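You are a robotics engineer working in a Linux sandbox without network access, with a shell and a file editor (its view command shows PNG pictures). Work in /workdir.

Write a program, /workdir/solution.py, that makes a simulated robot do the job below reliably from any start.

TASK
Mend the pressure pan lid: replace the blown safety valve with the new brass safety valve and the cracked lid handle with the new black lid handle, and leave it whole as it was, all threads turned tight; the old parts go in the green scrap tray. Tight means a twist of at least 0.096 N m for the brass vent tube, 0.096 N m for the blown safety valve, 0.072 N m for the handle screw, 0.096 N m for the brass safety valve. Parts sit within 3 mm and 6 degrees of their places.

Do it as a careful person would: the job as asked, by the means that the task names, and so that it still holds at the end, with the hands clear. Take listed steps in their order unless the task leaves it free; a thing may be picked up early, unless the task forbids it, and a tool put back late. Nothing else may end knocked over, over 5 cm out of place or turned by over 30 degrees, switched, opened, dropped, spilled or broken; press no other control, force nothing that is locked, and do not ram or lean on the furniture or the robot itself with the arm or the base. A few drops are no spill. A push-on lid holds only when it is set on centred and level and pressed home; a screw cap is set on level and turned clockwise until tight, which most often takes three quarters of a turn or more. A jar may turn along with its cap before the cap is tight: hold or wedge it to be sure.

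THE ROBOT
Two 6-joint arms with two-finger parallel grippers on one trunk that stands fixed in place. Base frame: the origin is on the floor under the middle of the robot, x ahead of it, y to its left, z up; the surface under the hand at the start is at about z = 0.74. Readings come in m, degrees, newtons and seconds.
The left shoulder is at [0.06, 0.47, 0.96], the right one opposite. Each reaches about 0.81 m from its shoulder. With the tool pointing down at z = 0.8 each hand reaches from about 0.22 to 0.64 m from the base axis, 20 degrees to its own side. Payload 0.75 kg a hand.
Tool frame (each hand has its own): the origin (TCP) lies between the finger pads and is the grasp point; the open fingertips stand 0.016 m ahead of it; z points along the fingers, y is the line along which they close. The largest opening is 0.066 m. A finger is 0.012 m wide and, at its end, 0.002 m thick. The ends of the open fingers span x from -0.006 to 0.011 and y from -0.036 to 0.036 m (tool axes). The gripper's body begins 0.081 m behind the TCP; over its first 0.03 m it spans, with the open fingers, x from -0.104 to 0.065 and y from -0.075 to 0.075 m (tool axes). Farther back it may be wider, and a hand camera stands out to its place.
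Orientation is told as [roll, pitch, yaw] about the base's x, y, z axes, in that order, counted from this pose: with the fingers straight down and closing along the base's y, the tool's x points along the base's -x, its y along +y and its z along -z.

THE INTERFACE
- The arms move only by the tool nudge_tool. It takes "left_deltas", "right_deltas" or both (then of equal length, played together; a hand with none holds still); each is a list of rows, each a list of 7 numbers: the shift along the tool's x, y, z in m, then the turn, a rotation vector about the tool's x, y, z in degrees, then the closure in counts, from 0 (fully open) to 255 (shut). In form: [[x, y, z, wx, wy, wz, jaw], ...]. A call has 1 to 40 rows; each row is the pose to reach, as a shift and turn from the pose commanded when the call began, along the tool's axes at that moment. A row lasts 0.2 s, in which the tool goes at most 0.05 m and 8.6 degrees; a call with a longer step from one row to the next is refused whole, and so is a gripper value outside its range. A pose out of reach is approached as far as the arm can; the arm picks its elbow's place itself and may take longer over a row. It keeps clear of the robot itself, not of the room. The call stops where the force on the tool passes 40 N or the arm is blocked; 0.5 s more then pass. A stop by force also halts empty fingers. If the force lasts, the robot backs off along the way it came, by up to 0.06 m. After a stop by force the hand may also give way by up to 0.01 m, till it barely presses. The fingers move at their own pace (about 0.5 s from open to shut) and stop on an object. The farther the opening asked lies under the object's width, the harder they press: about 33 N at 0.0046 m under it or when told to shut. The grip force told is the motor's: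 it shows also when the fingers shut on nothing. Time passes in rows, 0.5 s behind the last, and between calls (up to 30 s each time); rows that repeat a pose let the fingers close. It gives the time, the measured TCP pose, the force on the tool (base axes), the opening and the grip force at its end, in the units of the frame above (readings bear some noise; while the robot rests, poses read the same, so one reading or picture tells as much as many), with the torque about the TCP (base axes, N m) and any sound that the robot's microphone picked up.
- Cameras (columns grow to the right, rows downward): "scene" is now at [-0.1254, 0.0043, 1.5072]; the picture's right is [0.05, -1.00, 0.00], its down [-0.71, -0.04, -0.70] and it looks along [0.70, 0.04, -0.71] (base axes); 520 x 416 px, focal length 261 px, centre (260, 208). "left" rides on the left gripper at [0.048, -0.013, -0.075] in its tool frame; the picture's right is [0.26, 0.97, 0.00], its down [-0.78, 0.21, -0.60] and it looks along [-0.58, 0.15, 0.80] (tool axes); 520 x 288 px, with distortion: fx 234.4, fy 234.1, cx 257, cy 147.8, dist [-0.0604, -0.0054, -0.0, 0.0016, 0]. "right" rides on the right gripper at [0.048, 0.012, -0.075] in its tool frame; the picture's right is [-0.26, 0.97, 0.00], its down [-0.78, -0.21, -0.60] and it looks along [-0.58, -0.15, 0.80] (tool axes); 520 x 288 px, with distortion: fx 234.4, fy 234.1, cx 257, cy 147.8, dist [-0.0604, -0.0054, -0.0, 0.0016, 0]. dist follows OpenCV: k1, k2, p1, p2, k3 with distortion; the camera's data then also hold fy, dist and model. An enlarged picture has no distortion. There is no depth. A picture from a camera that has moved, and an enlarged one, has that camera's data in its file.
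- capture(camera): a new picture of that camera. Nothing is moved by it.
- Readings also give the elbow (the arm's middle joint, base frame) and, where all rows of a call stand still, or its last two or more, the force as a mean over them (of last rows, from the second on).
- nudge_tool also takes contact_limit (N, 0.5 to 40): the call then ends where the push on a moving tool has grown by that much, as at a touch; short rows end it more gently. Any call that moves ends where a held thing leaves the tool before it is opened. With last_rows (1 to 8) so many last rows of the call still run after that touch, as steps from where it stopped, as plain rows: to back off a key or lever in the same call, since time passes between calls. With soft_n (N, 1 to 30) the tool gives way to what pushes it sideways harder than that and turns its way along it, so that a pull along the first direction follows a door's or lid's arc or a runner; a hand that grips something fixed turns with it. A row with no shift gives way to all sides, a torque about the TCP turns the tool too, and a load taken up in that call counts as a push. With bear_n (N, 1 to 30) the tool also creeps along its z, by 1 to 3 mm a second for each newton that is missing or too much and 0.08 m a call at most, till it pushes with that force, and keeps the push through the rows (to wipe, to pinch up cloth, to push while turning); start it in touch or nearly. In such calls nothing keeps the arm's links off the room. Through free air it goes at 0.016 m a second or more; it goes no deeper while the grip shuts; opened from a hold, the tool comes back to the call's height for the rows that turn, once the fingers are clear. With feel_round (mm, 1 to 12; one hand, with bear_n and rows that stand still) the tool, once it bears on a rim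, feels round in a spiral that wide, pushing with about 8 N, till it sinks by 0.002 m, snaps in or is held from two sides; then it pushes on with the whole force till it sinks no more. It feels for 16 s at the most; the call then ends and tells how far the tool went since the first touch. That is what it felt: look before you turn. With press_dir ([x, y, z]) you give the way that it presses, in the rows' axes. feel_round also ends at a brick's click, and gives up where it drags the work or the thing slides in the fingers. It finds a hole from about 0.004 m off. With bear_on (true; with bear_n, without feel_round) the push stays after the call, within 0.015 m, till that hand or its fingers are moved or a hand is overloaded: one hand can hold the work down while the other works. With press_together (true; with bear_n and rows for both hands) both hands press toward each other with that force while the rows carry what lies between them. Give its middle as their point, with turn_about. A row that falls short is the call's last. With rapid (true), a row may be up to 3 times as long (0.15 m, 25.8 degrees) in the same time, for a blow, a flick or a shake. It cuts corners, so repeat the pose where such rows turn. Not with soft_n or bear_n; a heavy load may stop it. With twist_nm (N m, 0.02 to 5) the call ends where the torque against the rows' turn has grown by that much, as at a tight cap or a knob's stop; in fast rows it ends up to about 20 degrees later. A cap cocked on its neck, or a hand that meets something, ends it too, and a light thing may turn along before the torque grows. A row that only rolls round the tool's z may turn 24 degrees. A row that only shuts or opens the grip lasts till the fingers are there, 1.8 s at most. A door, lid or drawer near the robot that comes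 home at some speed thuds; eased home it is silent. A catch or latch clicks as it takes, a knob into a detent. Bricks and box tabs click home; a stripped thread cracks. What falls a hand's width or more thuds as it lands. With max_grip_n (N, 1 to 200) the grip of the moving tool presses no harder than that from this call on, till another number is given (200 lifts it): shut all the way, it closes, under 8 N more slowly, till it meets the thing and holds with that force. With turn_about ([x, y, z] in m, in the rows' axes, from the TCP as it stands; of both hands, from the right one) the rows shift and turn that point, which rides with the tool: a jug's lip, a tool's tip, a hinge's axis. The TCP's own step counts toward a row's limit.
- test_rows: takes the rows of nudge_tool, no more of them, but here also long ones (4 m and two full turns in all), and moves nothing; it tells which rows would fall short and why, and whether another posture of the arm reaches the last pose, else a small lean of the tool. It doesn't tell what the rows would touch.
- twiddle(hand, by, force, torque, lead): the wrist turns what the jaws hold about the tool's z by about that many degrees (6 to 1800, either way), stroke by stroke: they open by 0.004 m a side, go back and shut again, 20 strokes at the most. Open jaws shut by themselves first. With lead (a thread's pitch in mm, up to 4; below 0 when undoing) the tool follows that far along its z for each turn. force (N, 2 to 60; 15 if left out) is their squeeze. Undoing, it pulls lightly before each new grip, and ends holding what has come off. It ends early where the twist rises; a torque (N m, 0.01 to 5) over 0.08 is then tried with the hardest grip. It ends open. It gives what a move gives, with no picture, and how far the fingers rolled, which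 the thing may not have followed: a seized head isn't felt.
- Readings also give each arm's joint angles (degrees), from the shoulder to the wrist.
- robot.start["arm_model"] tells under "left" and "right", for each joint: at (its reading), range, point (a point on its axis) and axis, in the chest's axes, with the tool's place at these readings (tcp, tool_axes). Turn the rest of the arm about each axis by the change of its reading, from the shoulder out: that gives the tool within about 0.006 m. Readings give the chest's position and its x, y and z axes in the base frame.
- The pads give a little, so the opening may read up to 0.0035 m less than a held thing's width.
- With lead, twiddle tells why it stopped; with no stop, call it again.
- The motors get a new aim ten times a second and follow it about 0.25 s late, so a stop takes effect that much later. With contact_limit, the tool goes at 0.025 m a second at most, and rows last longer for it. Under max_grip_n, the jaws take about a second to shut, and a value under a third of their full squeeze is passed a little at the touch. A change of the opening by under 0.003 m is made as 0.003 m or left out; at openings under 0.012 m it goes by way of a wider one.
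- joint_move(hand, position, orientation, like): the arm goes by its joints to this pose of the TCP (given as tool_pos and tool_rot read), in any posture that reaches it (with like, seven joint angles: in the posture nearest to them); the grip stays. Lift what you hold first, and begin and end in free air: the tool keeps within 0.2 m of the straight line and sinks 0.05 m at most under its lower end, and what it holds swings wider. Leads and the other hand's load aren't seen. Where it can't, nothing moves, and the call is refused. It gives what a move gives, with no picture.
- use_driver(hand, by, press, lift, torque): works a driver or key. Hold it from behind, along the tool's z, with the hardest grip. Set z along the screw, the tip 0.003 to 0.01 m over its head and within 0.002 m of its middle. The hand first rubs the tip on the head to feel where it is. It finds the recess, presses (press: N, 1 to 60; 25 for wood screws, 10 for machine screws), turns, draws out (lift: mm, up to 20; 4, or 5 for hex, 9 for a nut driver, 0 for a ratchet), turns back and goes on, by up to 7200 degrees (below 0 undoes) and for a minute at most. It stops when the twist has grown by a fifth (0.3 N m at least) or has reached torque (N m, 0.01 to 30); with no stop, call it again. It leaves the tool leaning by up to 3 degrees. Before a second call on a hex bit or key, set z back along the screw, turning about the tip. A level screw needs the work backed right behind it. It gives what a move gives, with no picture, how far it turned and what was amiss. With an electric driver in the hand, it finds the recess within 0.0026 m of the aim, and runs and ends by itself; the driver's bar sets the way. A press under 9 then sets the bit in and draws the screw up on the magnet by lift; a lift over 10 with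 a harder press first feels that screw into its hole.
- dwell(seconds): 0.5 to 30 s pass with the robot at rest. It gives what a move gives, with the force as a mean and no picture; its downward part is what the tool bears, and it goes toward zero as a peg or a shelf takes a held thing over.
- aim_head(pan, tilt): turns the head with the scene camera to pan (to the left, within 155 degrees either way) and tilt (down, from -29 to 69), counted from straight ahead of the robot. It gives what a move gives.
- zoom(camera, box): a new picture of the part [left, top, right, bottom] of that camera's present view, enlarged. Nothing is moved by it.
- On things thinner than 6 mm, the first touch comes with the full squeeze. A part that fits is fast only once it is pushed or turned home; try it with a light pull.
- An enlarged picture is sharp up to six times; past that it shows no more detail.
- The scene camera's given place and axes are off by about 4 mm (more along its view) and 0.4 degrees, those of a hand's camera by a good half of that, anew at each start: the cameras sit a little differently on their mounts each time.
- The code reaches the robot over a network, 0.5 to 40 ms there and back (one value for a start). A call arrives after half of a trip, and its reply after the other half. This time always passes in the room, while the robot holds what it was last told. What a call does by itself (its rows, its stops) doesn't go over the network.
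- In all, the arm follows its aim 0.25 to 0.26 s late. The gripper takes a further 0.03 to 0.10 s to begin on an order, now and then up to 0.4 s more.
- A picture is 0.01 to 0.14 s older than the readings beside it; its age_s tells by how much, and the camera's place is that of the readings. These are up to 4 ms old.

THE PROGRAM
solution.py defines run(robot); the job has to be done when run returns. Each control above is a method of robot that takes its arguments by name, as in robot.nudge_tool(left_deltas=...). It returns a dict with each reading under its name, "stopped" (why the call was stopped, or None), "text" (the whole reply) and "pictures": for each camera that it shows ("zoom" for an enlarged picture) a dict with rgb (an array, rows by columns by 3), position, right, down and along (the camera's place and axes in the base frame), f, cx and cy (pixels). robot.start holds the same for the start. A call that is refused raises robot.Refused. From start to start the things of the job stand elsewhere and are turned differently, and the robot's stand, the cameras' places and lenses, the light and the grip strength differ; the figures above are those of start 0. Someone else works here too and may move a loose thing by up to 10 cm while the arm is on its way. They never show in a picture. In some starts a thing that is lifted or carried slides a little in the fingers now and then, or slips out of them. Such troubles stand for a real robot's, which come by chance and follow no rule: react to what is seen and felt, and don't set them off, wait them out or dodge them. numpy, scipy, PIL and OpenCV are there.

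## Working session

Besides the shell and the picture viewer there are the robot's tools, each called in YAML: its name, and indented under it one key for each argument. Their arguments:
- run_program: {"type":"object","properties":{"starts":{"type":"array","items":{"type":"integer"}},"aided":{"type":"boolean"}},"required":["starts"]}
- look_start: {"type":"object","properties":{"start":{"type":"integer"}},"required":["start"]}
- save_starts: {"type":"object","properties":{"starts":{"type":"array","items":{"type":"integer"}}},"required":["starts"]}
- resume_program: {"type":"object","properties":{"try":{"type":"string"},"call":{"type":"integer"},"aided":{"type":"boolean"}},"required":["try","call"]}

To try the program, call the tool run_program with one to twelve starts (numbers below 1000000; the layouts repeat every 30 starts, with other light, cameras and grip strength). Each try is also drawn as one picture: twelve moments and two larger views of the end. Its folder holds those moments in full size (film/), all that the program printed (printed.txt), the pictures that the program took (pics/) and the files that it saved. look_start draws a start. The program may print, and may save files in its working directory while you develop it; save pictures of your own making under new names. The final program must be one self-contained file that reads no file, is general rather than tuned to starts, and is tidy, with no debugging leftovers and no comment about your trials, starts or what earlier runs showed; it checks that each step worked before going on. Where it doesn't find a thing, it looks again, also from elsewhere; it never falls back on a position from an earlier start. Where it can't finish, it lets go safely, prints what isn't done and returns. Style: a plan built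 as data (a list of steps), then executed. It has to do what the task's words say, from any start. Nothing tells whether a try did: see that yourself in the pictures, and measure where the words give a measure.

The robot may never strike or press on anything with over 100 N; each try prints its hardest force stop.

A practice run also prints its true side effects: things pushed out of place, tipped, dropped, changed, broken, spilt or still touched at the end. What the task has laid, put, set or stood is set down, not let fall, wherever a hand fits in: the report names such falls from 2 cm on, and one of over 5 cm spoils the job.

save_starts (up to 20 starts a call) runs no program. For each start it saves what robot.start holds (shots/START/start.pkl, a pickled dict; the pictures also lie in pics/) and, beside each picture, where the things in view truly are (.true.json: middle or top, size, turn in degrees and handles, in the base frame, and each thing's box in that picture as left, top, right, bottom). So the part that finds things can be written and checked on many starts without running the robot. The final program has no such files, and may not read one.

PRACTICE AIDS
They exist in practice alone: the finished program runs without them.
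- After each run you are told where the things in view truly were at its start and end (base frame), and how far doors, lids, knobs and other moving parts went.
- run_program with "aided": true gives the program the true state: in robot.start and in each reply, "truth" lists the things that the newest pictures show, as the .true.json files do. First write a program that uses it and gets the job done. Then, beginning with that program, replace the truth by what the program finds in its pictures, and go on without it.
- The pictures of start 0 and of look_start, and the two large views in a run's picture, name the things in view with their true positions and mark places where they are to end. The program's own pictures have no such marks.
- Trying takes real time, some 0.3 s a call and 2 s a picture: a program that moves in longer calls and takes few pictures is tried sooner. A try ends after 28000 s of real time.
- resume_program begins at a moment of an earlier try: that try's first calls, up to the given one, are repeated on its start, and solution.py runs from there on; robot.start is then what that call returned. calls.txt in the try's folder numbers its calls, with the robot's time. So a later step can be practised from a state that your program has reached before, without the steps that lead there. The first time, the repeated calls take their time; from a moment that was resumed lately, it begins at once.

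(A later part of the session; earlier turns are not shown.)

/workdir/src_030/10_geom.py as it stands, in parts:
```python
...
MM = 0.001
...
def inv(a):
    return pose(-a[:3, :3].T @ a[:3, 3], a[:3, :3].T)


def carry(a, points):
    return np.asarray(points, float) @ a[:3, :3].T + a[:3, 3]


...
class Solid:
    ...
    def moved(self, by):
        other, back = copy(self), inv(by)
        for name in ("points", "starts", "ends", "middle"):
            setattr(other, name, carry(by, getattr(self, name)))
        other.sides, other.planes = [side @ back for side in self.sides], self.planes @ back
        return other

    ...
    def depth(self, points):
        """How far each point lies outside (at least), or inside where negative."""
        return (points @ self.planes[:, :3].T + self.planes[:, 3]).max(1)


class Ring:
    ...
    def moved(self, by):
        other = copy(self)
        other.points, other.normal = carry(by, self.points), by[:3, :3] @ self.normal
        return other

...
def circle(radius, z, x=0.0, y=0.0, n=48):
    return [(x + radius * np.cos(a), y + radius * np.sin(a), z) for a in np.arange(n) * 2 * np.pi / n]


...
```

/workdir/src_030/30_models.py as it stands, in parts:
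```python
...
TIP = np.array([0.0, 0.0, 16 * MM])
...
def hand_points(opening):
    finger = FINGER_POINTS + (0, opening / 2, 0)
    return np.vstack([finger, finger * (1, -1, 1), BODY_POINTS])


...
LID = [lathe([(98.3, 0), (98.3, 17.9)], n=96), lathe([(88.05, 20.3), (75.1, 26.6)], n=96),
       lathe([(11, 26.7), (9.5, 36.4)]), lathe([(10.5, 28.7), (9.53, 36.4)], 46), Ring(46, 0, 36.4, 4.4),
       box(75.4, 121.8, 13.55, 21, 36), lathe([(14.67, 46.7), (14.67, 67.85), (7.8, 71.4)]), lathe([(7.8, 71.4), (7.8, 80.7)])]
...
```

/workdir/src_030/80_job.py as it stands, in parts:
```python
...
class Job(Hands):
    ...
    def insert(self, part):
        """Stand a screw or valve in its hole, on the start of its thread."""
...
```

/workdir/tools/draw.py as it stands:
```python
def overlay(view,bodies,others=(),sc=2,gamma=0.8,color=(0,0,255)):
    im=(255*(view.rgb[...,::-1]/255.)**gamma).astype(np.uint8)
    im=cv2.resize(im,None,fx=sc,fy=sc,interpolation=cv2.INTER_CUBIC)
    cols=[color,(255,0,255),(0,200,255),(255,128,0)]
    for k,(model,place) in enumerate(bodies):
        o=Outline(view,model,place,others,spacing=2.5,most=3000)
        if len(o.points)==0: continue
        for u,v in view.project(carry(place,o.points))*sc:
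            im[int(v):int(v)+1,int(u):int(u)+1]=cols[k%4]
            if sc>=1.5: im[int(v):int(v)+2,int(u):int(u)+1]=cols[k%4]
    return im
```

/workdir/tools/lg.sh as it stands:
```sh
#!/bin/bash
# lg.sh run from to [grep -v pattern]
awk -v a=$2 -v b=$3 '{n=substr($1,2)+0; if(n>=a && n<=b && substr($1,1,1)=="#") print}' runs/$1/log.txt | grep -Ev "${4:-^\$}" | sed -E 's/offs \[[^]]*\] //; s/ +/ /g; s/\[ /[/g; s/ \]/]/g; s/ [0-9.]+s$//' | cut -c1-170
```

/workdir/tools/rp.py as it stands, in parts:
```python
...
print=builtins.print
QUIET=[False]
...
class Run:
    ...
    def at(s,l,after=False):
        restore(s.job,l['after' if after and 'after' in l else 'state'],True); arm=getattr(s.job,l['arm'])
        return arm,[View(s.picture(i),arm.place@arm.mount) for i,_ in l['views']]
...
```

```bash
cd /workdir; for r in runs/030_*; do echo == $r; grep -E '>>>|BUG' $r/log.txt | cut -c1-170; done; tools/lg.sh 030_start48 640 800 'xxx' | head -150
```

```text
== runs/030_start16
#1077 >>> Setback in 'stand the inner screw in its hole': the inner screw does not go into its place
#1204 >>> Setback in 'stand the inner screw in its hole': the inner screw is not where it was
#1262 >>> Setback in 'stand the inner screw in its hole': the fingers missed the inner screw
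#1265 >>> Setback in 'stand the inner screw in its hole': no hand finds a way to take the inner screw there
#1271 >>> Setback in 'stand the inner screw in its hole': no hand finds a way to take the inner screw there
#1277 >>> Setback in 'stand the inner screw in its hole': no hand finds a way to take the inner screw there
#1282 >>> left: ['stand the inner screw in its hole'] real 3655
== runs/030_start30
#620 >>> Setback in 'stand the outer screw in the rack': no hand finds a way to take the outer screw there
#755 >>> Setback in 'stand the outer screw in the rack': no hand finds a way to take the outer screw there
#762 >>> Setback in 'stand the outer screw in the rack': no hand finds a way to take the outer screw there
#769 >>> Setback in 'stand the outer screw in the rack': no hand finds a way to take the outer screw there
#776 >>> Setback in 'stand the outer screw in the rack': no hand finds a way to take the outer screw there
#783 >>> Setback in 'stand the outer screw in the rack': no hand finds a way to take the outer screw there
#789 >>> left: ['stand the outer screw in the rack'] real 2686
== runs/030_start31
#362 >>> Setback in 'stand the inner screw in the rack': a place is out of the left arm's reach
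#488 >>> Setback in 'lay the guard in the repair tray': the left arm stopped: stopped in row 8 (left hand): the held thing left the tool; the commanded pose is now the me
#909 >>> Setback in 'put the guard on': no hand finds a way to take the guard there
#915 >>> Setback in 'put the guard on': no hand finds a way to take the guard there
#939 >>> Setback in 'put the guard on': the fingers missed the guard
#942 >>> Setback in 'put the guard on': no hand finds a way to take the guard there
#967 >>> Setback in 'put the guard on': the fingers missed the guard
#990 >>> Setback in 'put the guard on': the fingers missed the guard
#995 >>> left: ['put the guard on'] real 3025
== runs/030_start32
#465 >>> Setback in 'lay the guard in the repair tray': the guard has slipped out of the fingers
#1559 >>> left: [] real 4978
== runs/030_start33
#984 >>> Setback in 'screw the outer screw in': the lid is not where it was
#1100 >>> Setback in 'screw the outer screw in': the fingers do not get round the outer screw
#1107 >>> Setback in 'screw the outer screw in': the lid is not where it was
#1137 >>> Setback in 'screw the outer screw in': the lid is not where it was
#1168 >>> Setback in 'screw the outer screw in': the lid is not where it was
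#1201 >>> Setback in 'screw the outer screw in': the lid is not where it was
#1207 >>> left: ['screw the outer screw in'] real 3410
== runs/030_start34
#819 >>> Setback in 'stand the new valve in its hole': the new valve does not go into its place
#1167 >>> Setback in 'stand the outer screw in its hole': the outer screw does not stand in its hole
#1301 >>> Setback in 'stand the outer screw in its hole': the outer screw does not go into its place
#1441 >>> Setback in 'stand the outer screw in its hole': the outer screw is not where it was
#1470 >>> Setback in 'stand the outer screw in its hole': no hand finds a way to take the outer screw there
#1476 >>> Setback in 'stand the outer screw in its hole': no hand finds a way to take the outer screw there
#1482 >>> Setback in 'stand the outer screw in its hole': no hand finds a way to take the outer screw there
#1487 >>> left: ['stand the outer screw in its hole'] real 4022
== runs/030_start37
#690 >>> Setback in 'stand the new valve in its hole': the new valve has slipped out of the fingers
#1065 >>> Setback in 'stand the inner screw in its hole': the inner screw does not go into its place
#2231 >>> left: [] real 7016
== runs/030_start41
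#489 >>> Setback in 'lay the guard in the repair tray': the left arm stopped: stopped in row 11 (left hand): the held thing left the tool; the commanded pose is now the m
#903 >>> Setback in 'put the new handle on': the new handle has slipped out of the fingers
#1056 >>> Setback in 'put the new handle on': the new handle is nowhere to be seen
#1183 >>> Setback in 'put the new handle on': the new handle is nowhere to be seen
#1310 >>> Setback in 'put the new handle on': the new handle is nowhere to be seen
#1424 >>> Setback in 'put the new handle on': the new handle is nowhere to be seen
#1540 >>> Setback in 'put the new handle on': the new handle is nowhere to be seen
#1541 >>> left: ['put the new handle on'] real 4568
== runs/030_start42
#879 >>> Setback in 'put the guard on': the guard is not where it was
#915 >>> Setback in 'put the guard on': the fingers missed the guard
#939 >>> Setback in 'put the guard on': the fingers missed the guard
#960 >>> Setback in 'put the guard on': the fingers missed the guard
#985 >>> Setback in 'put the guard on': the fingers missed the guard
#1011 >>> Setback in 'put the guard on': the fingers missed the guard
#1017 >>> left: ['put the guard on'] real 2893
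== runs/030_start47
#707 >>> Setback in 'stand the new valve in its hole': the fingers missed the new valve
#750 >>> Setback in 'stand the new valve in its hole': the fingers missed the new valve
#794 >>> Setback in 'stand the new valve in its hole': the fingers missed the new valve
#835 >>> Setback in 'stand the new valve in its hole': the fingers missed the new valve
#876 >>> Setback in 'stand the new valve in its hole': the fingers missed the new valve
#919 >>> Setback in 'stand the new valve in its hole': the fingers missed the new valve
#925 >>> left: ['stand the new valve in its hole'] real 2403
== runs/030_start48
#842 >>> Setback in 'stand the new valve in its hole': the left arm stopped: stopped in row 10 (left hand): the force on the tool passed its limit at 42 N (the readings a
#1039 >>> Setback in 'screw the new valve in': the lid is not where it was
#1083 >>> Setback in 'tighten the new valve': the lid is not where it was
#1098 >>> Setback in 'tighten the new valve': a place is out of the left arm's reach
#1098 >>> Setback in 'tighten the new valve': a place is out of the left arm's reach
#1098 >>> Setback in 'tighten the new valve': a place is out of the left arm's reach
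#1098 >>> Setback in 'tighten the new valve': a place is out of the left arm's reach
#1098 >>> Setback in 'tighten the new valve': a place is out of the left arm's reach
#1098 >>> left: ['tighten the new valve'] real 3115
== runs/030_start8
#737 >>> Setback in 'stand the new valve in its hole': the new valve is not where it was
#1865 >>> left: [] real 6100
#640 refit l new valve 0.70 n344 w0 moved [4.1 1.5 -0.1 0.9 -0.6 -1.1] on None [403.6 525.6 749.2] y-4 t91 TRUE 403 527 749 y-3 t90
#640 TAKE left new valve cost 16.9 lean 46 open 35 tip [-0. -0. -0.2] q [-31. 41. 105. 40. 69. -149.]
#644 travel l 4 to [403.6 525.4 789.2] miss [1.6 0.8 -0.4 0.6 -0.5 0.2]
#646 refit l new valve 0.88 n388 w0 moved [-0.7 -0.8 -0.1 0.4 0. -0.2] on None [402.9 524.8 749.1] y-4 t90 TRUE 403 527 749 y-3 t90
#647 settle 0 [-0.4 0.1 -0.3 -0. 0. -0.2]
#649 refit l new valve 0.88 n379 w0 moved [0.6 -0.2 0.1 -0.9 0. -0.4] on None [403.4 524.6 749.3] y-6 t91 TRUE 403 527 749 y-3 t90
#650 line_up 1 [-0.6 -0.3 -15.8 -0.8 0.8 -0.1]
#651 plumb off -0.6 F [-0.4 0.9 2.2]
#656 line_up 5 [-0.6 -0.3 -1.4 -1.2 1.8 0.3]
#657 sink 1 left 0.1 xyz [402.5 523.2 749.4] F [0.2 0.3 1.7]
#658 grip l 0.0 19.3 32.9
#659 plumb off -0.4 F [4.5 1. -6.3]
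#660 refit l new valve 0.87 n235 w0 moved [0.4 0.1 -0.6 0.4 1. -0.1] on left [1.4 0.1 14.4] y37 t91 TRUE 402 527 772 y-5 t90
#660 PUT left new valve lid [46. 0. 40.4] -30 cost 10.3 lean 45 open 35 q [32. 40. 98. 61. 53. 57.]
#664 travel l 4 to [372. 93. 816.5] miss [-2.5 1.3 -0.1 0.1 0.4 -0.4]
#666 sight l lid 0.83 n532 w0 [4.3 -2.3 -0.6 -0.5 -0. 0.2] at 387 132 y-112.1 TRUE 383 124 760 y-112 t0
#667 refit l new valve 0.59 n226 w0 moved [0.2 0. 0. 0. 1.1 -0.3] on left [1.7 0.1 14.5] y36 t1 TRUE 375 94 819 y112 t1
#670 travel l 3 to [369.6 90. 803.4] miss [1. -1.5 0.9 -0.5 -0.4 0.2]
#675 settle 4 [1. 1.5 -1.9 -0.1 0.6 0.1]
#677 sight l lid 0.84 n540 w0 [-0. 0.7 -0. -0. -0. 0.1] at 387 132 y-112.2 TRUE 383 124 760 y-112 t0
#677 refit l new valve 0.59 n342 w0 moved [0. -0. -0.1 0.5 -0.2 -0.6] on left [1.7 0.1 14.3] y35 t0 TRUE 369 90 790 y112 t1
#681 settle 4 [-0. 0.4 -4.7 0.5 0.2 0.]
#683 sight l lid 0.82 n556 w0 [-0.4 0.4 0.2 0. -0. -0.] at 387 132 y-112.2 TRUE 384 124 760 y-112 t0
#683 refit l new valve 0.60 n344 w0 moved [-0. 0. -0.1 0.2 -0.4 -0.6] on left [1.7 0.1 14.2] y34 t0 TRUE 371 91 793 y111 t0
#687 settle 4 [-1.3 1.7 -4.6 0.4 1.1 -0.2]
#689 sight l lid 0.81 n565 w0 [0.1 1.9 -0.2 0. -0. -0.] at 388 132 y-112.3 TRUE 386 123 760 y-112 t0
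#689 refit l new valve 0.62 n344 w0 moved [0.1 0. -0.3 0.2 -0.3 -1.] on left [1.7 0.2 13.9] y33 t0 TRUE 372 90 793 y111 t1
#693 settle 4 [-1.8 1.3 -6. -0. 0.7 -0.2]
#696 line_up 3 [-3.2 2.1 -9.9 0.3 1.4 0.]
#698 sink 2 left 7.4 xyz [368.7 86. 780.7] F [-7.2 5. 13.6]
#699 plumb off 0.8 F [-4.9 2. 5.]
#703 settle 4 [2.3 1.9 -0.6 -0.4 0. 0.7]
#705 sight l lid 0.85 n558 w0 [-1.4 2.6 0. 0. -0. -0.1] at 391 132 y-112.4 TRUE 389 124 760 y-112 t0
#705 refit l new valve 0.67 n348 w0 moved [-0. 0.1 0.2 0.7 0.1 -1.4] on left [1.7 0.3 14.1] y31 t0 TRUE 371 89 788 y110 t0
#709 settle 4 [-1.1 -0.7 -2.2 0.4 0.2 -0.1]
#711 sight l lid 0.84 n547 w0 [-3. 4.8 -0.1 0.1 0. -0.3] at 395 132 y-112.9 TRUE 395 125 760 y-112 t0
#711 refit l new valve 0.67 n348 w0 moved [-0.2 0.1 0.3 0.6 -0.9 -1.] on left [1.5 0.4 14.4] y30 t0 TRUE 377 92 790 y109 t1
#715 settle 4 [-0.6 1.2 -2.6 0.6 0.5 -0.4]
#717 sight l lid 0.84 n552 w0 [-1.4 5.6 -0. 0.1 0. -0.5] at 400 131 y-113.4 TRUE 401 123 760 y-113 t0
#717 refit l new valve 0.72 n347 w0 moved [-0.4 0.1 0.7 1.1 -1.5 -2.1] on left [1. 0.6 15.] y28 t1 TRUE 382 91 791 y108 t2
#721 settle 4 [-0.7 0.5 -3.3 0.1 0.5 -0.]
#723 line_up 2 [-2. 1.3 -7.3 0.6 1.1 0.1]
#725 sink 2 left 9.3 xyz [384. 86.4 782.3] F [-7. 3.1 13.1]
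#726 plumb off 2.5 F [-0.6 0.8 6.5]
#730 settle 4 [-2.1 0.8 -2.5 0.4 0.5 -0.2]
#732 sight l lid 0.85 n565 w1 [-3.1 9.1 0.2 -0. 0. -1.2] at 410 130 y-114.6 TRUE 411 122 760 y-114 t0
#732 refit l new valve 0.76 n348 w0 moved [-0.4 0.1 0.5 1.3 -0.8 -0.9] on left [0.6 0.7 15.5] y26 t1 TRUE 390 90 791 y105 t4
#736 settle 4 [0.1 1.9 -2.1 0.2 0.2 0.]
#738 sight l lid 0.86 n564 w1 [-1.2 9.2 -0. -0. 0. -0.9] at 420 127 y-115.4 TRUE 420 120 760 y-115 t0
#738 refit l new valve 0.77 n349 w0 moved [-0.1 -0.1 0.2 0.8 -0.5 -0.7] on left [0.5 0.6 15.6] y25 t0 TRUE 397 89 792 y102 t4
#742 settle 4 [-2.3 1.2 -6.5 0.5 0.6 -0.1]
#744 sight l lid 0.82 n594 w1 [-1.9 8.8 0.1 -0. -0. -0.4] at 429 125 y-115.9 TRUE 429 117 760 y-115 t0
#744 refit l new valve 0.79 n349 w0 moved [-0.3 -0. 0.4 1.7 -1.1 -1.1] on left [0.1 0.6 16.] y23 t1 TRUE 408 87 796 y101 t4
#748 settle 4 [-3.4 1.6 -9.7 0.4 1. -0.]
#751 line_up 3 [-4.9 2.4 -16.4 1.3 1.1 0.1]
#753 sink 2 left 16.4 xyz [413. 80.6 789.6] F [-9.7 7.8 20.1]
#754 plumb off 9.8 F [-10.3 7.3 15.1]
#758 settle 4 [-2.4 0.4 -5. 0.1 0.7 0.]
#760 sight l lid 0.84 n507 w1 [0.5 13.6 0. -0. -0. -1.3] at 442 118 y-117.2 TRUE 442 111 760 y-116 t0
#760 refit l new valve 0.81 n350 w0 moved [-0.2 0.1 0.5 2. 0.1 -0.6] on left [-0. 0.7 16.5] y21 t1 TRUE 417 86 796 y99 t4
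#764 settle 4 [-2.2 0.8 -6.6 0.4 0.8 0.3]
#766 sight l lid 0.82 n538 w1 [0.2 12. -0.2 -0. 0. -0.2] at 453 112 y-117.5 TRUE 452 105 760 y-117 t0
#766 refit l new valve 0.82 n348 w0 moved [-0.1 -0.1 0.3 0.8 0.1 -0.5] on left [-0.2 0.6 16.8] y19 t1 TRUE 429 79 798 y95 t4
#770 settle 4 [-4.1 1.5 -8.9 0.7 1.4 0.1]
#772 sight l lid 0.82 n552 w1 [0.3 10.8 0.1 0. 0. -0.9] at 463 107 y-118.4 TRUE 463 99 760 y-118 t0
#772 refit l new valve 0.85 n353 w0 moved [0.4 -0.1 -0.7 0.6 3.3 -0.4] on left [0.4 0.5 16.2] y17 t3 TRUE 442 73 800 y94 t4
#776 settle 4 [-2.5 0.9 -6.7 0.3 1.1 0.3]
#780 line_up 4 [-3.8 2.1 -13.2 0.1 1.6 0.2]
#782 sink 2 left 10.5 xyz [442.9 64.3 783.7] F [-11.9 7.8 11.1]
#783 plumb off 4.4 F [-13. 7.9 6.1]
#785 settle 2 [0.9 0.6 -1.2 0.5 0.4 0.2]
#787 sight l lid 0.80 n485 w1 [0.6 12.9 -0.2 -0. -0. -1.6] at 475 99 y-120.0 TRUE 475 92 760 y-119 t0
#787 refit l new valve 0.67 n330 w0 moved [-0.5 0.1 -1.8 0.7 2.2 -0.6] on left [-0.1 0.6 14.6] y15 t2 TRUE 448 69 792 y106 t2
#791 settle 4 [-3.5 1.5 -6. 1.1 0.3 -0.5]
#793 sight l lid 0.83 n467 w1 [0.9 11.6 -0.1 0. 0. -1.] at 485 92 y-121.0 TRUE 485 85 760 y-120 t0
#793 refit l new valve 0.70 n333 w0 moved [0.2 -0. -0.3 0.6 0.5 -1.2] on left [0.2 0.6 14.2] y14 t1 TRUE 462 61 796 y104 t3
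#797 settle 4 [0.7 -1.2 -21.6 0.7 0.7 -0.1]
#799 sight l lid 0.59 n596 w0 [0. 7.5 0.8 0.6 0. -0.6] at 489 89 y-122.0 TRUE 493 80 760 y-121 t0
#799 refit l new valve 0.72 n330 w0 moved [0.1 0. -0.2 0.4 -0.2 -1.] on left [0.2 0.6 14.] y12 t0 TRUE 468 56 811 y101 t3
```

```bash
cd /workdir; cat /tmp/w/v1.py; cat /tmp/w/pv.py; ls runs/030_start48 runs/030_start48/film; python3 /tmp/w/v1.py 030_start48 1.5 677 689 711 738
```

```text
import sys; sys.path.insert(0,'/workdir/tools')
from rp import *
QUIET[0]=True
R=Run(sys.argv[1]); ims=[]
for n in sys.argv[3:]:
    raw=n.endswith('r'); n=int(n.rstrip('r')); im=R.drawn(n,float(sys.argv[2]),raw,which=min(range(len([l for l in R.looks if l['n']==n][-1]['views'])),key=lambda k:-R.pics[[l for l in R.looks if l['n']==n][-1]['views'][k][0]]['f']))[0]
    cv2.putText(im,str(n),(5,20),0,0.6,(0,255,255),2); ims.append(im)
save('v1',ims,2)
import sys; sys.path.insert(0,'/workdir/tools')
from rp import *
R=Run(sys.argv[1]); ims=[]; sc=float(sys.argv[2]); cols=int(sys.argv[3])
for a in sys.argv[4:]:
    ns=range(int(a.split('-')[0]),int(a.split('-')[-1])+1)
    for n in ns:
        if n in R.pics:
            im=cv2.resize(R.picture(n)['rgb'][...,::-1],None,fx=sc,fy=sc,interpolation=cv2.INTER_AREA if sc<1 else cv2.INTER_CUBIC).copy(); cv2.putText(im,str(n),(5,20),0,0.6,(0,255,255),2); ims.append(im)
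save('pv',ims,cols)
runs/030_start48:
calls.pkl
calls.txt
film
film.png
log.txt
pics
pics.pkl
printed.txt
solution.py

runs/030_start48/film:
00_0s.png
01_33s.png
02_94s.png
03_149s.png
04_251s.png
05_436s.png
06_684s.png
07_843s.png
08_1043s.png
09_1285s.png
10_1610s.png
11_1787s.png
```

View /workdir/view/v1.png

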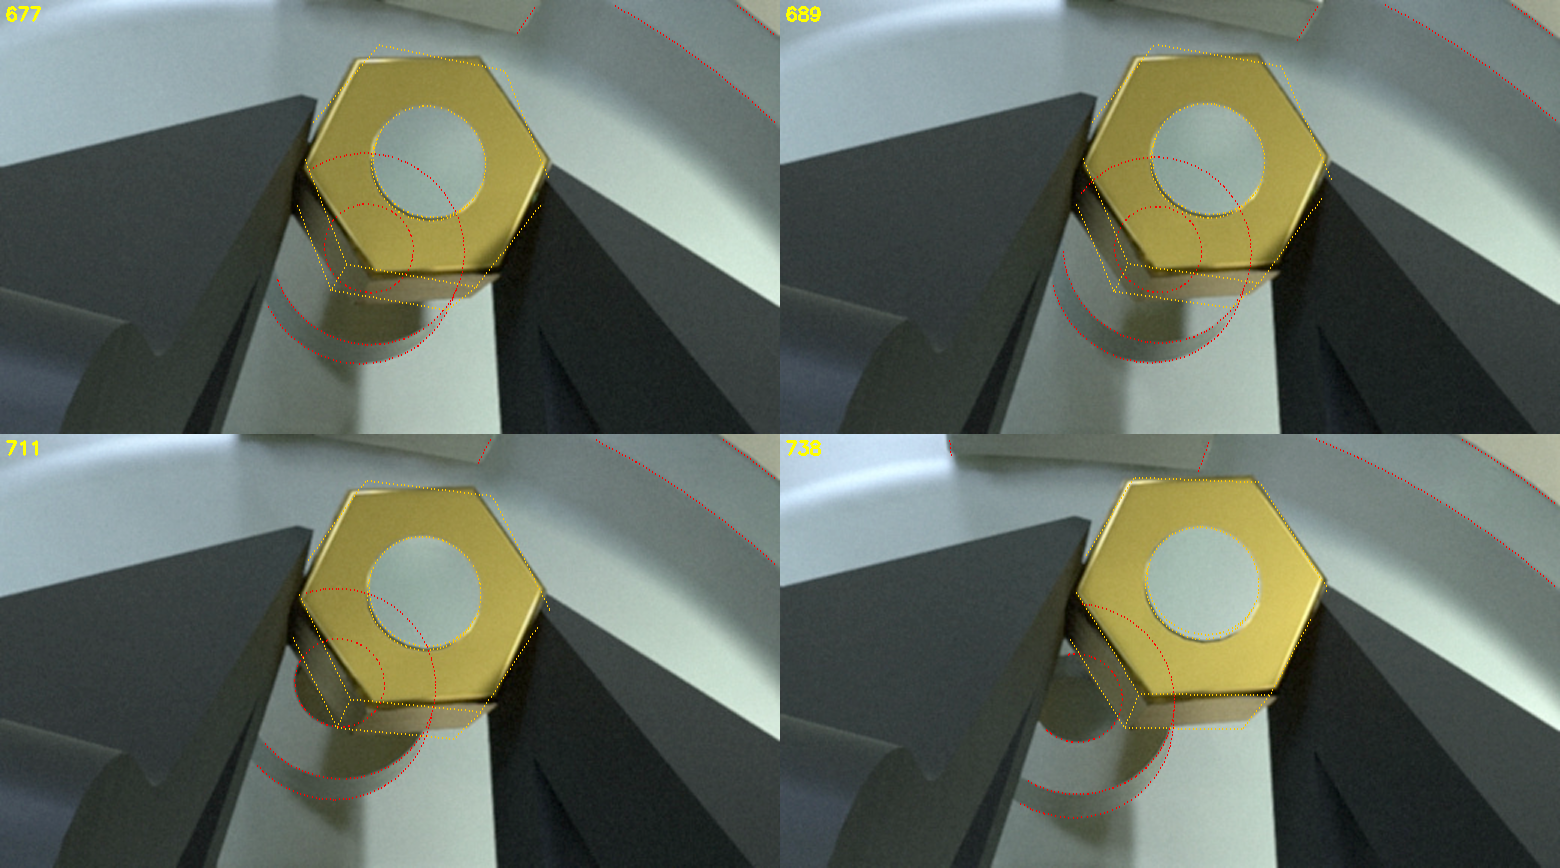

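```bash
cd /workdir; cat > /tmp/w/c48.py <<'E'
import sys; sys.path.insert(0,'/workdir/tools')
from rp import *
QUIET[0]=True
R=Run('030_start48'); j=R.job
for n in (677,683,689,705,711,717):
    l=[l for l in R.looks if l['n']==n][-1]; arm,_=R.at(l,True)
    pts=hand_points(arm.opening); P_=carry(arm.place,pts)
    d=np.array([s.depth(P_) for s in moved(LID,j.lid.place) if s.blocks]); k,i=np.unravel_index(d.argmin(),d.shape)
    print(n,'%.1f'%(d.min()*1e3),k,pts[i]*1e3,carry(inv(j.lid.place),P_[i])*1e3,'tip',carry(inv(j.lid.place)@arm.place,TIP)*1e3, (inv(j.lid.place)@arm.place)[:3,:3].T.round(2).tolist())
    top=carry(inv(arm.place)@j.lid.place,np.array(circle(7.8,80.7,n=6)+circle(14.67,67.85,n=6))*MM)*1e3
    print('   whistle in tool', top.round().tolist())
E
python3 /tmp/w/c48.py; python3 /tmp/w/pv.py 030_start48 1.5 2 665 676 682 688
```

```text
677 -0.0 5 [-17.   14.1 -27.7] [  4.8 -13.8  66.5] tip [47.7 -1.  46.6] [[0.73, -0.04, 0.69], [-0.04, -1.0, -0.02], [0.69, -0.01, -0.73]]
   whistle in tool [[-6.0, -0.0, -36.0], [-9.0, -7.0, -39.0], [-14.0, -6.0, -44.0], [-17.0, 0.0, -47.0], [-14.0, 7.0, -44.0], [-8.0, 7.0, -39.0], [-9.0, -0.0, -22.0], [-15.0, -13.0, -27.0], [-26.0, -12.0, -37.0], [-31.0, 1.0, -42.0], [-25.0, 13.0, -37.0], [-14.0, 13.0, -27.0]]
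683 -0.4 5 [-17.   14.1 -27.7] [  3.4 -12.4  68.4] tip [46.7 -0.1 49.1] [[0.72, -0.04, 0.7], [-0.05, -1.0, -0.02], [0.7, -0.02, -0.72]]
   whistle in tool [[-6.0, 1.0, -34.0], [-9.0, -5.0, -37.0], [-14.0, -5.0, -42.0], [-17.0, 2.0, -45.0], [-14.0, 9.0, -42.0], [-8.0, 8.0, -36.0], [-10.0, 1.0, -20.0], [-16.0, -11.0, -25.0], [-26.0, -11.0, -35.0], [-31.0, 3.0, -40.0], [-25.0, 15.0, -35.0], [-15.0, 14.0, -25.0]]
689 -0.4 5 [-17.   14.1 -27.7] [  3.7 -12.3  68.3] tip [47.1  0.1 49.3] [[0.72, -0.06, 0.7], [-0.05, -1.0, -0.03], [0.7, -0.01, -0.72]]
   whistle in tool [[-6.0, 1.0, -34.0], [-9.0, -5.0, -37.0], [-15.0, -5.0, -42.0], [-17.0, 2.0, -45.0], [-14.0, 8.0, -42.0], [-9.0, 8.0, -37.0], [-10.0, 1.0, -20.0], [-16.0, -11.0, -25.0], [-27.0, -10.0, -35.0], [-31.0, 3.0, -40.0], [-25.0, 15.0, -35.0], [-15.0, 14.0, -25.0]]
705 1.4 5 [-17.   14.1 -27.7] [  6.6 -14.6  64. ] tip [50.3 -3.8 44.8] [[0.71, -0.07, 0.7], [-0.08, -1.0, -0.02], [0.7, -0.04, -0.72]]
   whistle in tool [[-6.0, -1.0, -39.0], [-9.0, -7.0, -42.0], [-14.0, -7.0, -48.0], [-17.0, 0.0, -50.0], [-13.0, 7.0, -47.0], [-8.0, 6.0, -42.0], [-10.0, -1.0, -25.0], [-16.0, -13.0, -31.0], [-26.0, -12.0, -41.0], [-31.0, 1.0, -46.0], [-24.0, 13.0, -40.0], [-14.0, 12.0, -30.0]]
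711 0.4 5 [-17.  -14.1 -27.7] [ 6.7 13.5 66.4] tip [48.1 -3.7 46.6] [[0.71, -0.09, 0.7], [-0.09, -1.0, -0.04], [0.7, -0.04, -0.71]]
   whistle in tool [[-5.0, -1.0, -37.0], [-8.0, -8.0, -40.0], [-14.0, -7.0, -45.0], [-16.0, 0.0, -48.0], [-13.0, 7.0, -45.0], [-7.0, 6.0, -39.0], [-9.0, -1.0, -23.0], [-15.0, -13.0, -28.0], [-26.0, -12.0, -39.0], [-30.0, 1.0, -43.0], [-23.0, 13.0, -38.0], [-13.0, 12.0, -27.0]]
717 0.3 5 [-17.   14.  -27.7] [  4.1 -14.4  65.2] tip [48.5 -4.1 47.3] [[0.69, -0.11, 0.71], [-0.1, -0.99, -0.05], [0.71, -0.04, -0.7]]
   whistle in tool [[-5.0, -1.0, -37.0], [-8.0, -8.0, -40.0], [-14.0, -7.0, -45.0], [-16.0, 0.0, -48.0], [-12.0, 6.0, -45.0], [-7.0, 6.0, -39.0], [-9.0, -2.0, -23.0], [-16.0, -13.0, -28.0], [-26.0, -12.0, -39.0], [-30.0, 1.0, -43.0], [-23.0, 13.0, -38.0], [-13.0, 12.0, -27.0]]
```

View /workdir/runs/030_start48/film.png

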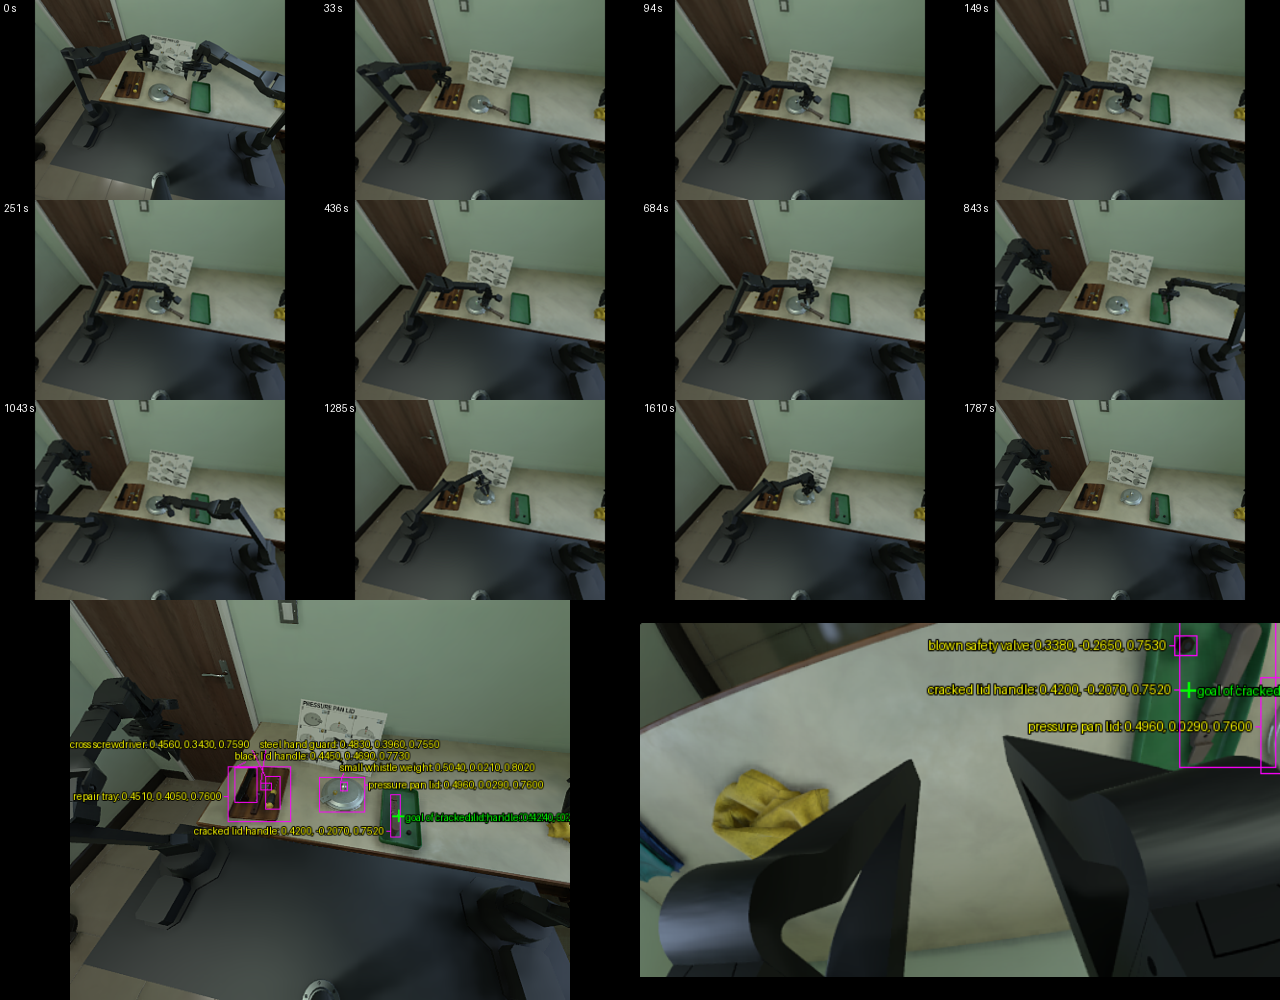

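```bash
cd /workdir; tools/lg.sh 030_start42 865 965 'xxx' | head -90
```

```text
#871 line_up 7 [-0.1 0.4 -1.2 1. 0.7 0.1]
#872 bear 0 xyz [400.7 55.3 796.6] F [-1.5 1.6 -1.9]
#874 sight l lid 0.81 n459 w0 [-0.2 0. -0. 0. 0. 0.] at 453 163 y-115.8 TRUE 461 167 760 y-114 t0
#874 refit l guard 0.80 n520 w0 moved [-0.8 0. 0.7 -0.1 0.2 0.2] on left [-126.3 -0.1 57.7] y0 t1 TRUE 424 87 802 y-115 t0
#874 trimmed 13 [-0.2 -0.1 0.5 0.9 -0.8 -0.3]
#875 bear 2 xyz [401. 55. 796.7] F [1.6 -2.2 -0.4]
#876 grip l 0.0483 48.8 0.0
#877 plumb off -3.5 F [4.1 -5.2 -3.8]
#879 sight l lid 0.78 n565 w0 [-0.4 0.5 -0.3 -0. -0. 0.8] at 452 164 y-115.0 TRUE 461 167 760 y-114 t0
#879 refit l guard 0.34 n439 w0 moved [-0. 0. 0. -0. 0. 0.] on lid [0.6 2.7 -1.3] y0 t1 TRUE 364 -42 801 y-134 t0
#879 >>> Setback in 'put the guard on': the guard is not where it was
#880 bear 0 xyz [399.1 56.4 810.9] F [5.2 -5.6 -0.7]
#881 grip l None 48.8 0.0
#882 plumb off -3.7 F [4.6 -5.4 -3.7]
#882 SEARCH guard [([364.0, -42.0, 801.0], 0)]
#885 travel l 3 to [408.1 68.9 853.2] miss [1. -0.6 1.2 -0.3 -0.1 0.3]
#887 sight l lid 0.80 n1029 w0 [1.2 0.9 -0.3 0.1 -0.1 -0.4] at 453 163 y-115.2 TRUE 461 167 760 y-114 t0
#887 refit l guard 0.61 n652 w1 moved [-1.8 -4. 7.7 9.9 -0.7 -0.5] on lid [-0.4 9.3 6.5] y-1 t11 TRUE 364 -42 801 y-134 t0
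#887 FOUND guard lid
#887 STEP 14 put the guard on t 1477.6 real 2734
#887 mounted new handle 0 0.6
#888 travel l 1 to [405.6 71.4 860.6] miss [0.8 -0.3 -0.1 -0.3 -0.3 0.4]
#890 sight l lid 0.75 n780 w0 [0.1 -0.1 0.2 0. 0. -0.] at 453 163 y-115.2 TRUE 461 167 760 y-114 t0
#890 refit l guard 0.61 n632 w0 moved [0.1 -0.3 0.8 0.4 0.1 0.] on lid [-0.5 9.3 7.6] y-1 t11 TRUE 364 -42 801 y-134 t0
#890 TAKE left guard cost 2.4 lean 11 open 48 tip [124.5 0. 57.] q [54. 38. 81. -12. 49. -62.]
#891 travel l 1 to [396. 54.3 853.9] miss [-0.3 -0.6 -0.6 -0.2 0.1 0.2]
#893 sight l lid 0.89 n385 w0 [0.5 0.2 -0.8 -0. -0. 0.3] at 452 163 y-115.0 TRUE 461 167 760 y-114 t0
#893 refit l guard 0.50 n498 w1 moved [-1.8 0. 1.7 -0.9 -15.8 -2.4] on lid [17.3 12.3 -17.] y-3 t20 TRUE 364 -42 801 y-134 t0
#896 settle 2 [-0.4 0.7 -0.1 0.5 -0.3 -0.4]
#898 sight l lid 0.81 n228 w0 [-0.1 -0.3 0.6 0. -0. -0.1] at 452 163 y-115.1 TRUE 461 167 760 y-114 t0
#898 refit l guard 0.48 n489 w1 moved [-5.3 -0.2 0.2 -4.2 4.5 -0.6] on lid [5.9 7.2 -11.] y-3 t14 TRUE 364 -42 801 y-134 t0
#902 settle 4 [1.6 0.1 0.9 -0.1 -0. 0.1]
#904 sight l lid 0.88 n291 w0 [0. 0.2 -0.3 -0. -0. 0.1] at 452 163 y-115.0 TRUE 461 167 760 y-114 t0
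#904 refit l guard 0.52 n537 w1 moved [0.8 0.1 2.1 -1.1 5.8 1.] on lid [-0.6 4.4 0.3] y-1 t8 TRUE 364 -42 801 y-134 t0
#909 line_up 5 [-0. -0.2 -24. 6.1 -1.4 -0.2]
#910 plumb off 0.8 F [-3.1 3.3 1.2]
#911 line_up 1 [-0.5 0.4 -3. 6. -2.1 -0.3]
#912 sink 1 left -1.1 xyz [399.1 61. 809.6] F [-3.5 4. 1.3]
#913 grip l 0.0 0.0 24.4
#914 grip l 0.0476 47.6 0.0
#915 plumb off -2.6 F [3.7 -3.3 -5.2]
#915 >>> Setback in 'put the guard on': the fingers missed the guard
#916 bear 0 xyz [397. 63.6 824.1] F [-0.8 0.9 -0.8]
#917 grip l None 47.6 0.1
#918 plumb off -2.8 F [4.8 -6.4 -3.1]
#918 STEP 14 put the guard on t 1519.6 real 2776
#918 mounted new handle 0 0.3
#918 TAKE left guard cost 1.1 lean 9 open 48 tip [124.5 0. 57.] q [50. 39. 77. -2. 55. -72.]
#920 travel l 2 to [399.2 60.1 857.8] miss [1.4 -1. -0.5 0.2 0. 0.]
#922 sight l lid 0.89 n324 w0 [0.5 -0.3 -0.2 -0. -0. -0.1] at 452 163 y-115.1 TRUE 461 167 760 y-114 t0
#922 refit l guard 0.50 n532 w1 moved [1.8 0.5 2.8 -1.6 1.7 -1.8] on lid [-0.5 6.1 5.8] y-3 t6 TRUE 364 -42 801 y-134 t0
#923 settle 0 [0. -0.9 -1.1 -0.3 -0.1 -0.4]
#925 sight l lid 0.89 n296 w0 [-0.1 -0. -0.2 -0. 0. -0.1] at 453 163 y-115.2 TRUE 461 167 760 y-114 t0
#925 refit l guard 0.61 n573 w1 moved [0.3 0.2 1.1 -1.4 6.5 2.6] on lid [-7.1 0.2 18.4] y0 t2 TRUE 364 -42 801 y-134 t0
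#929 line_up 4 [0.2 0.3 -26.4 6.9 -1.6 0.1]
#930 plumb off 1.7 F [-2. 1.8 1.6]
#934 line_up 4 [-0.5 0.5 -3.7 6.2 -2. 0.1]
#936 sink 2 left 1.1 xyz [398.4 57.2 812.9] F [0. -0.4 3.4]
#937 grip l 0.0 0.0 26.1
#938 grip l 0.0476 47.6 0.1
#939 plumb off -3.3 F [5.3 -7.6 -2.5]
#939 >>> Setback in 'put the guard on': the fingers missed the guard
#940 bear 0 xyz [396.5 59. 824.9] F [1.9 -2.6 -1.2]
#941 grip l None 47.6 0.0
#942 plumb off -1.2 F [7.6 -7.6 -2.7]
#942 STEP 14 put the guard on t 1548.9 real 2804
#942 mounted new handle 0 0.2
#942 TAKE left guard cost 0.5 lean 7 open 48 tip [125.3 0. 57.4] q [50. 42. 72. -1. 61. -72.]
#944 travel l 2 to [398.7 56.4 858.4] miss [0.6 -1.7 -0. -0.3 -0.2 0.]
#946 sight l lid 0.90 n244 w0 [-0.1 -0.2 -0.1 -0. 0. -0.1] at 453 163 y-115.3 TRUE 461 167 760 y-114 t0
#946 refit l guard 0.56 n532 w0 moved [1.3 0.4 0.2 -0.4 1.5 0.1] on lid [-7.1 0. 21.3] y0 t2 TRUE 364 -42 801 y-134 t0
#948 settle 1 [-0.5 -0.3 -1.2 0.3 0.1 -0.3]
#950 sight l lid 0.92 n252 w0 [-0.1 0.1 -0.1 -0. 0. -0.] at 453 163 y-115.3 TRUE 461 167 760 y-114 t0
#950 refit l guard 0.59 n558 w0 moved [-0.9 0.1 0.1 -0.1 -1.1 0.1] on lid [-7. -0.3 19.4] y0 t1 TRUE 364 -42 801 y-134 t0
#950 line_up 0 [0.1 0.6 -22. -0.6 0.7 -0.3]
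#951 plumb off -0.6 F [-2.8 2.1 1.6]
#955 line_up 4 [-0.4 0.4 -1.5 -1.2 0.4 -0.1]
#957 sink 2 left 0.9 xyz [399.6 56.3 813.1] F [-2.3 4. 1.6]
#958 grip l 0.0 0.0 26.6
#959 grip l 0.0476 48.0 0.1
#960 plumb off -1.6 F [4.3 -5.6 -2.4]
#960 >>> Setback in 'put the guard on': the fingers missed the guard
#961 bear 0 xyz [399.8 58. 828.3] F [5.3 -5.9 -1.3]
#962 grip l None 48.0 0.0
#963 plumb off -4.0 F [1.6 -1.9 -4.4]
#963 STEP 14 put the guard on t 1573.3 real 2829
#963 mounted new handle 0 0.2
#963 TAKE left guard cost 0.4 lean 6 open 48 tip [125.3 0. 57.4] q [50. 42. 71. -2. 62. -71.]
#965 travel l 2 to [399. 55.9 858.3] miss [1.1 -3.1 3.1 -0.7 -0.3 -0.]
```

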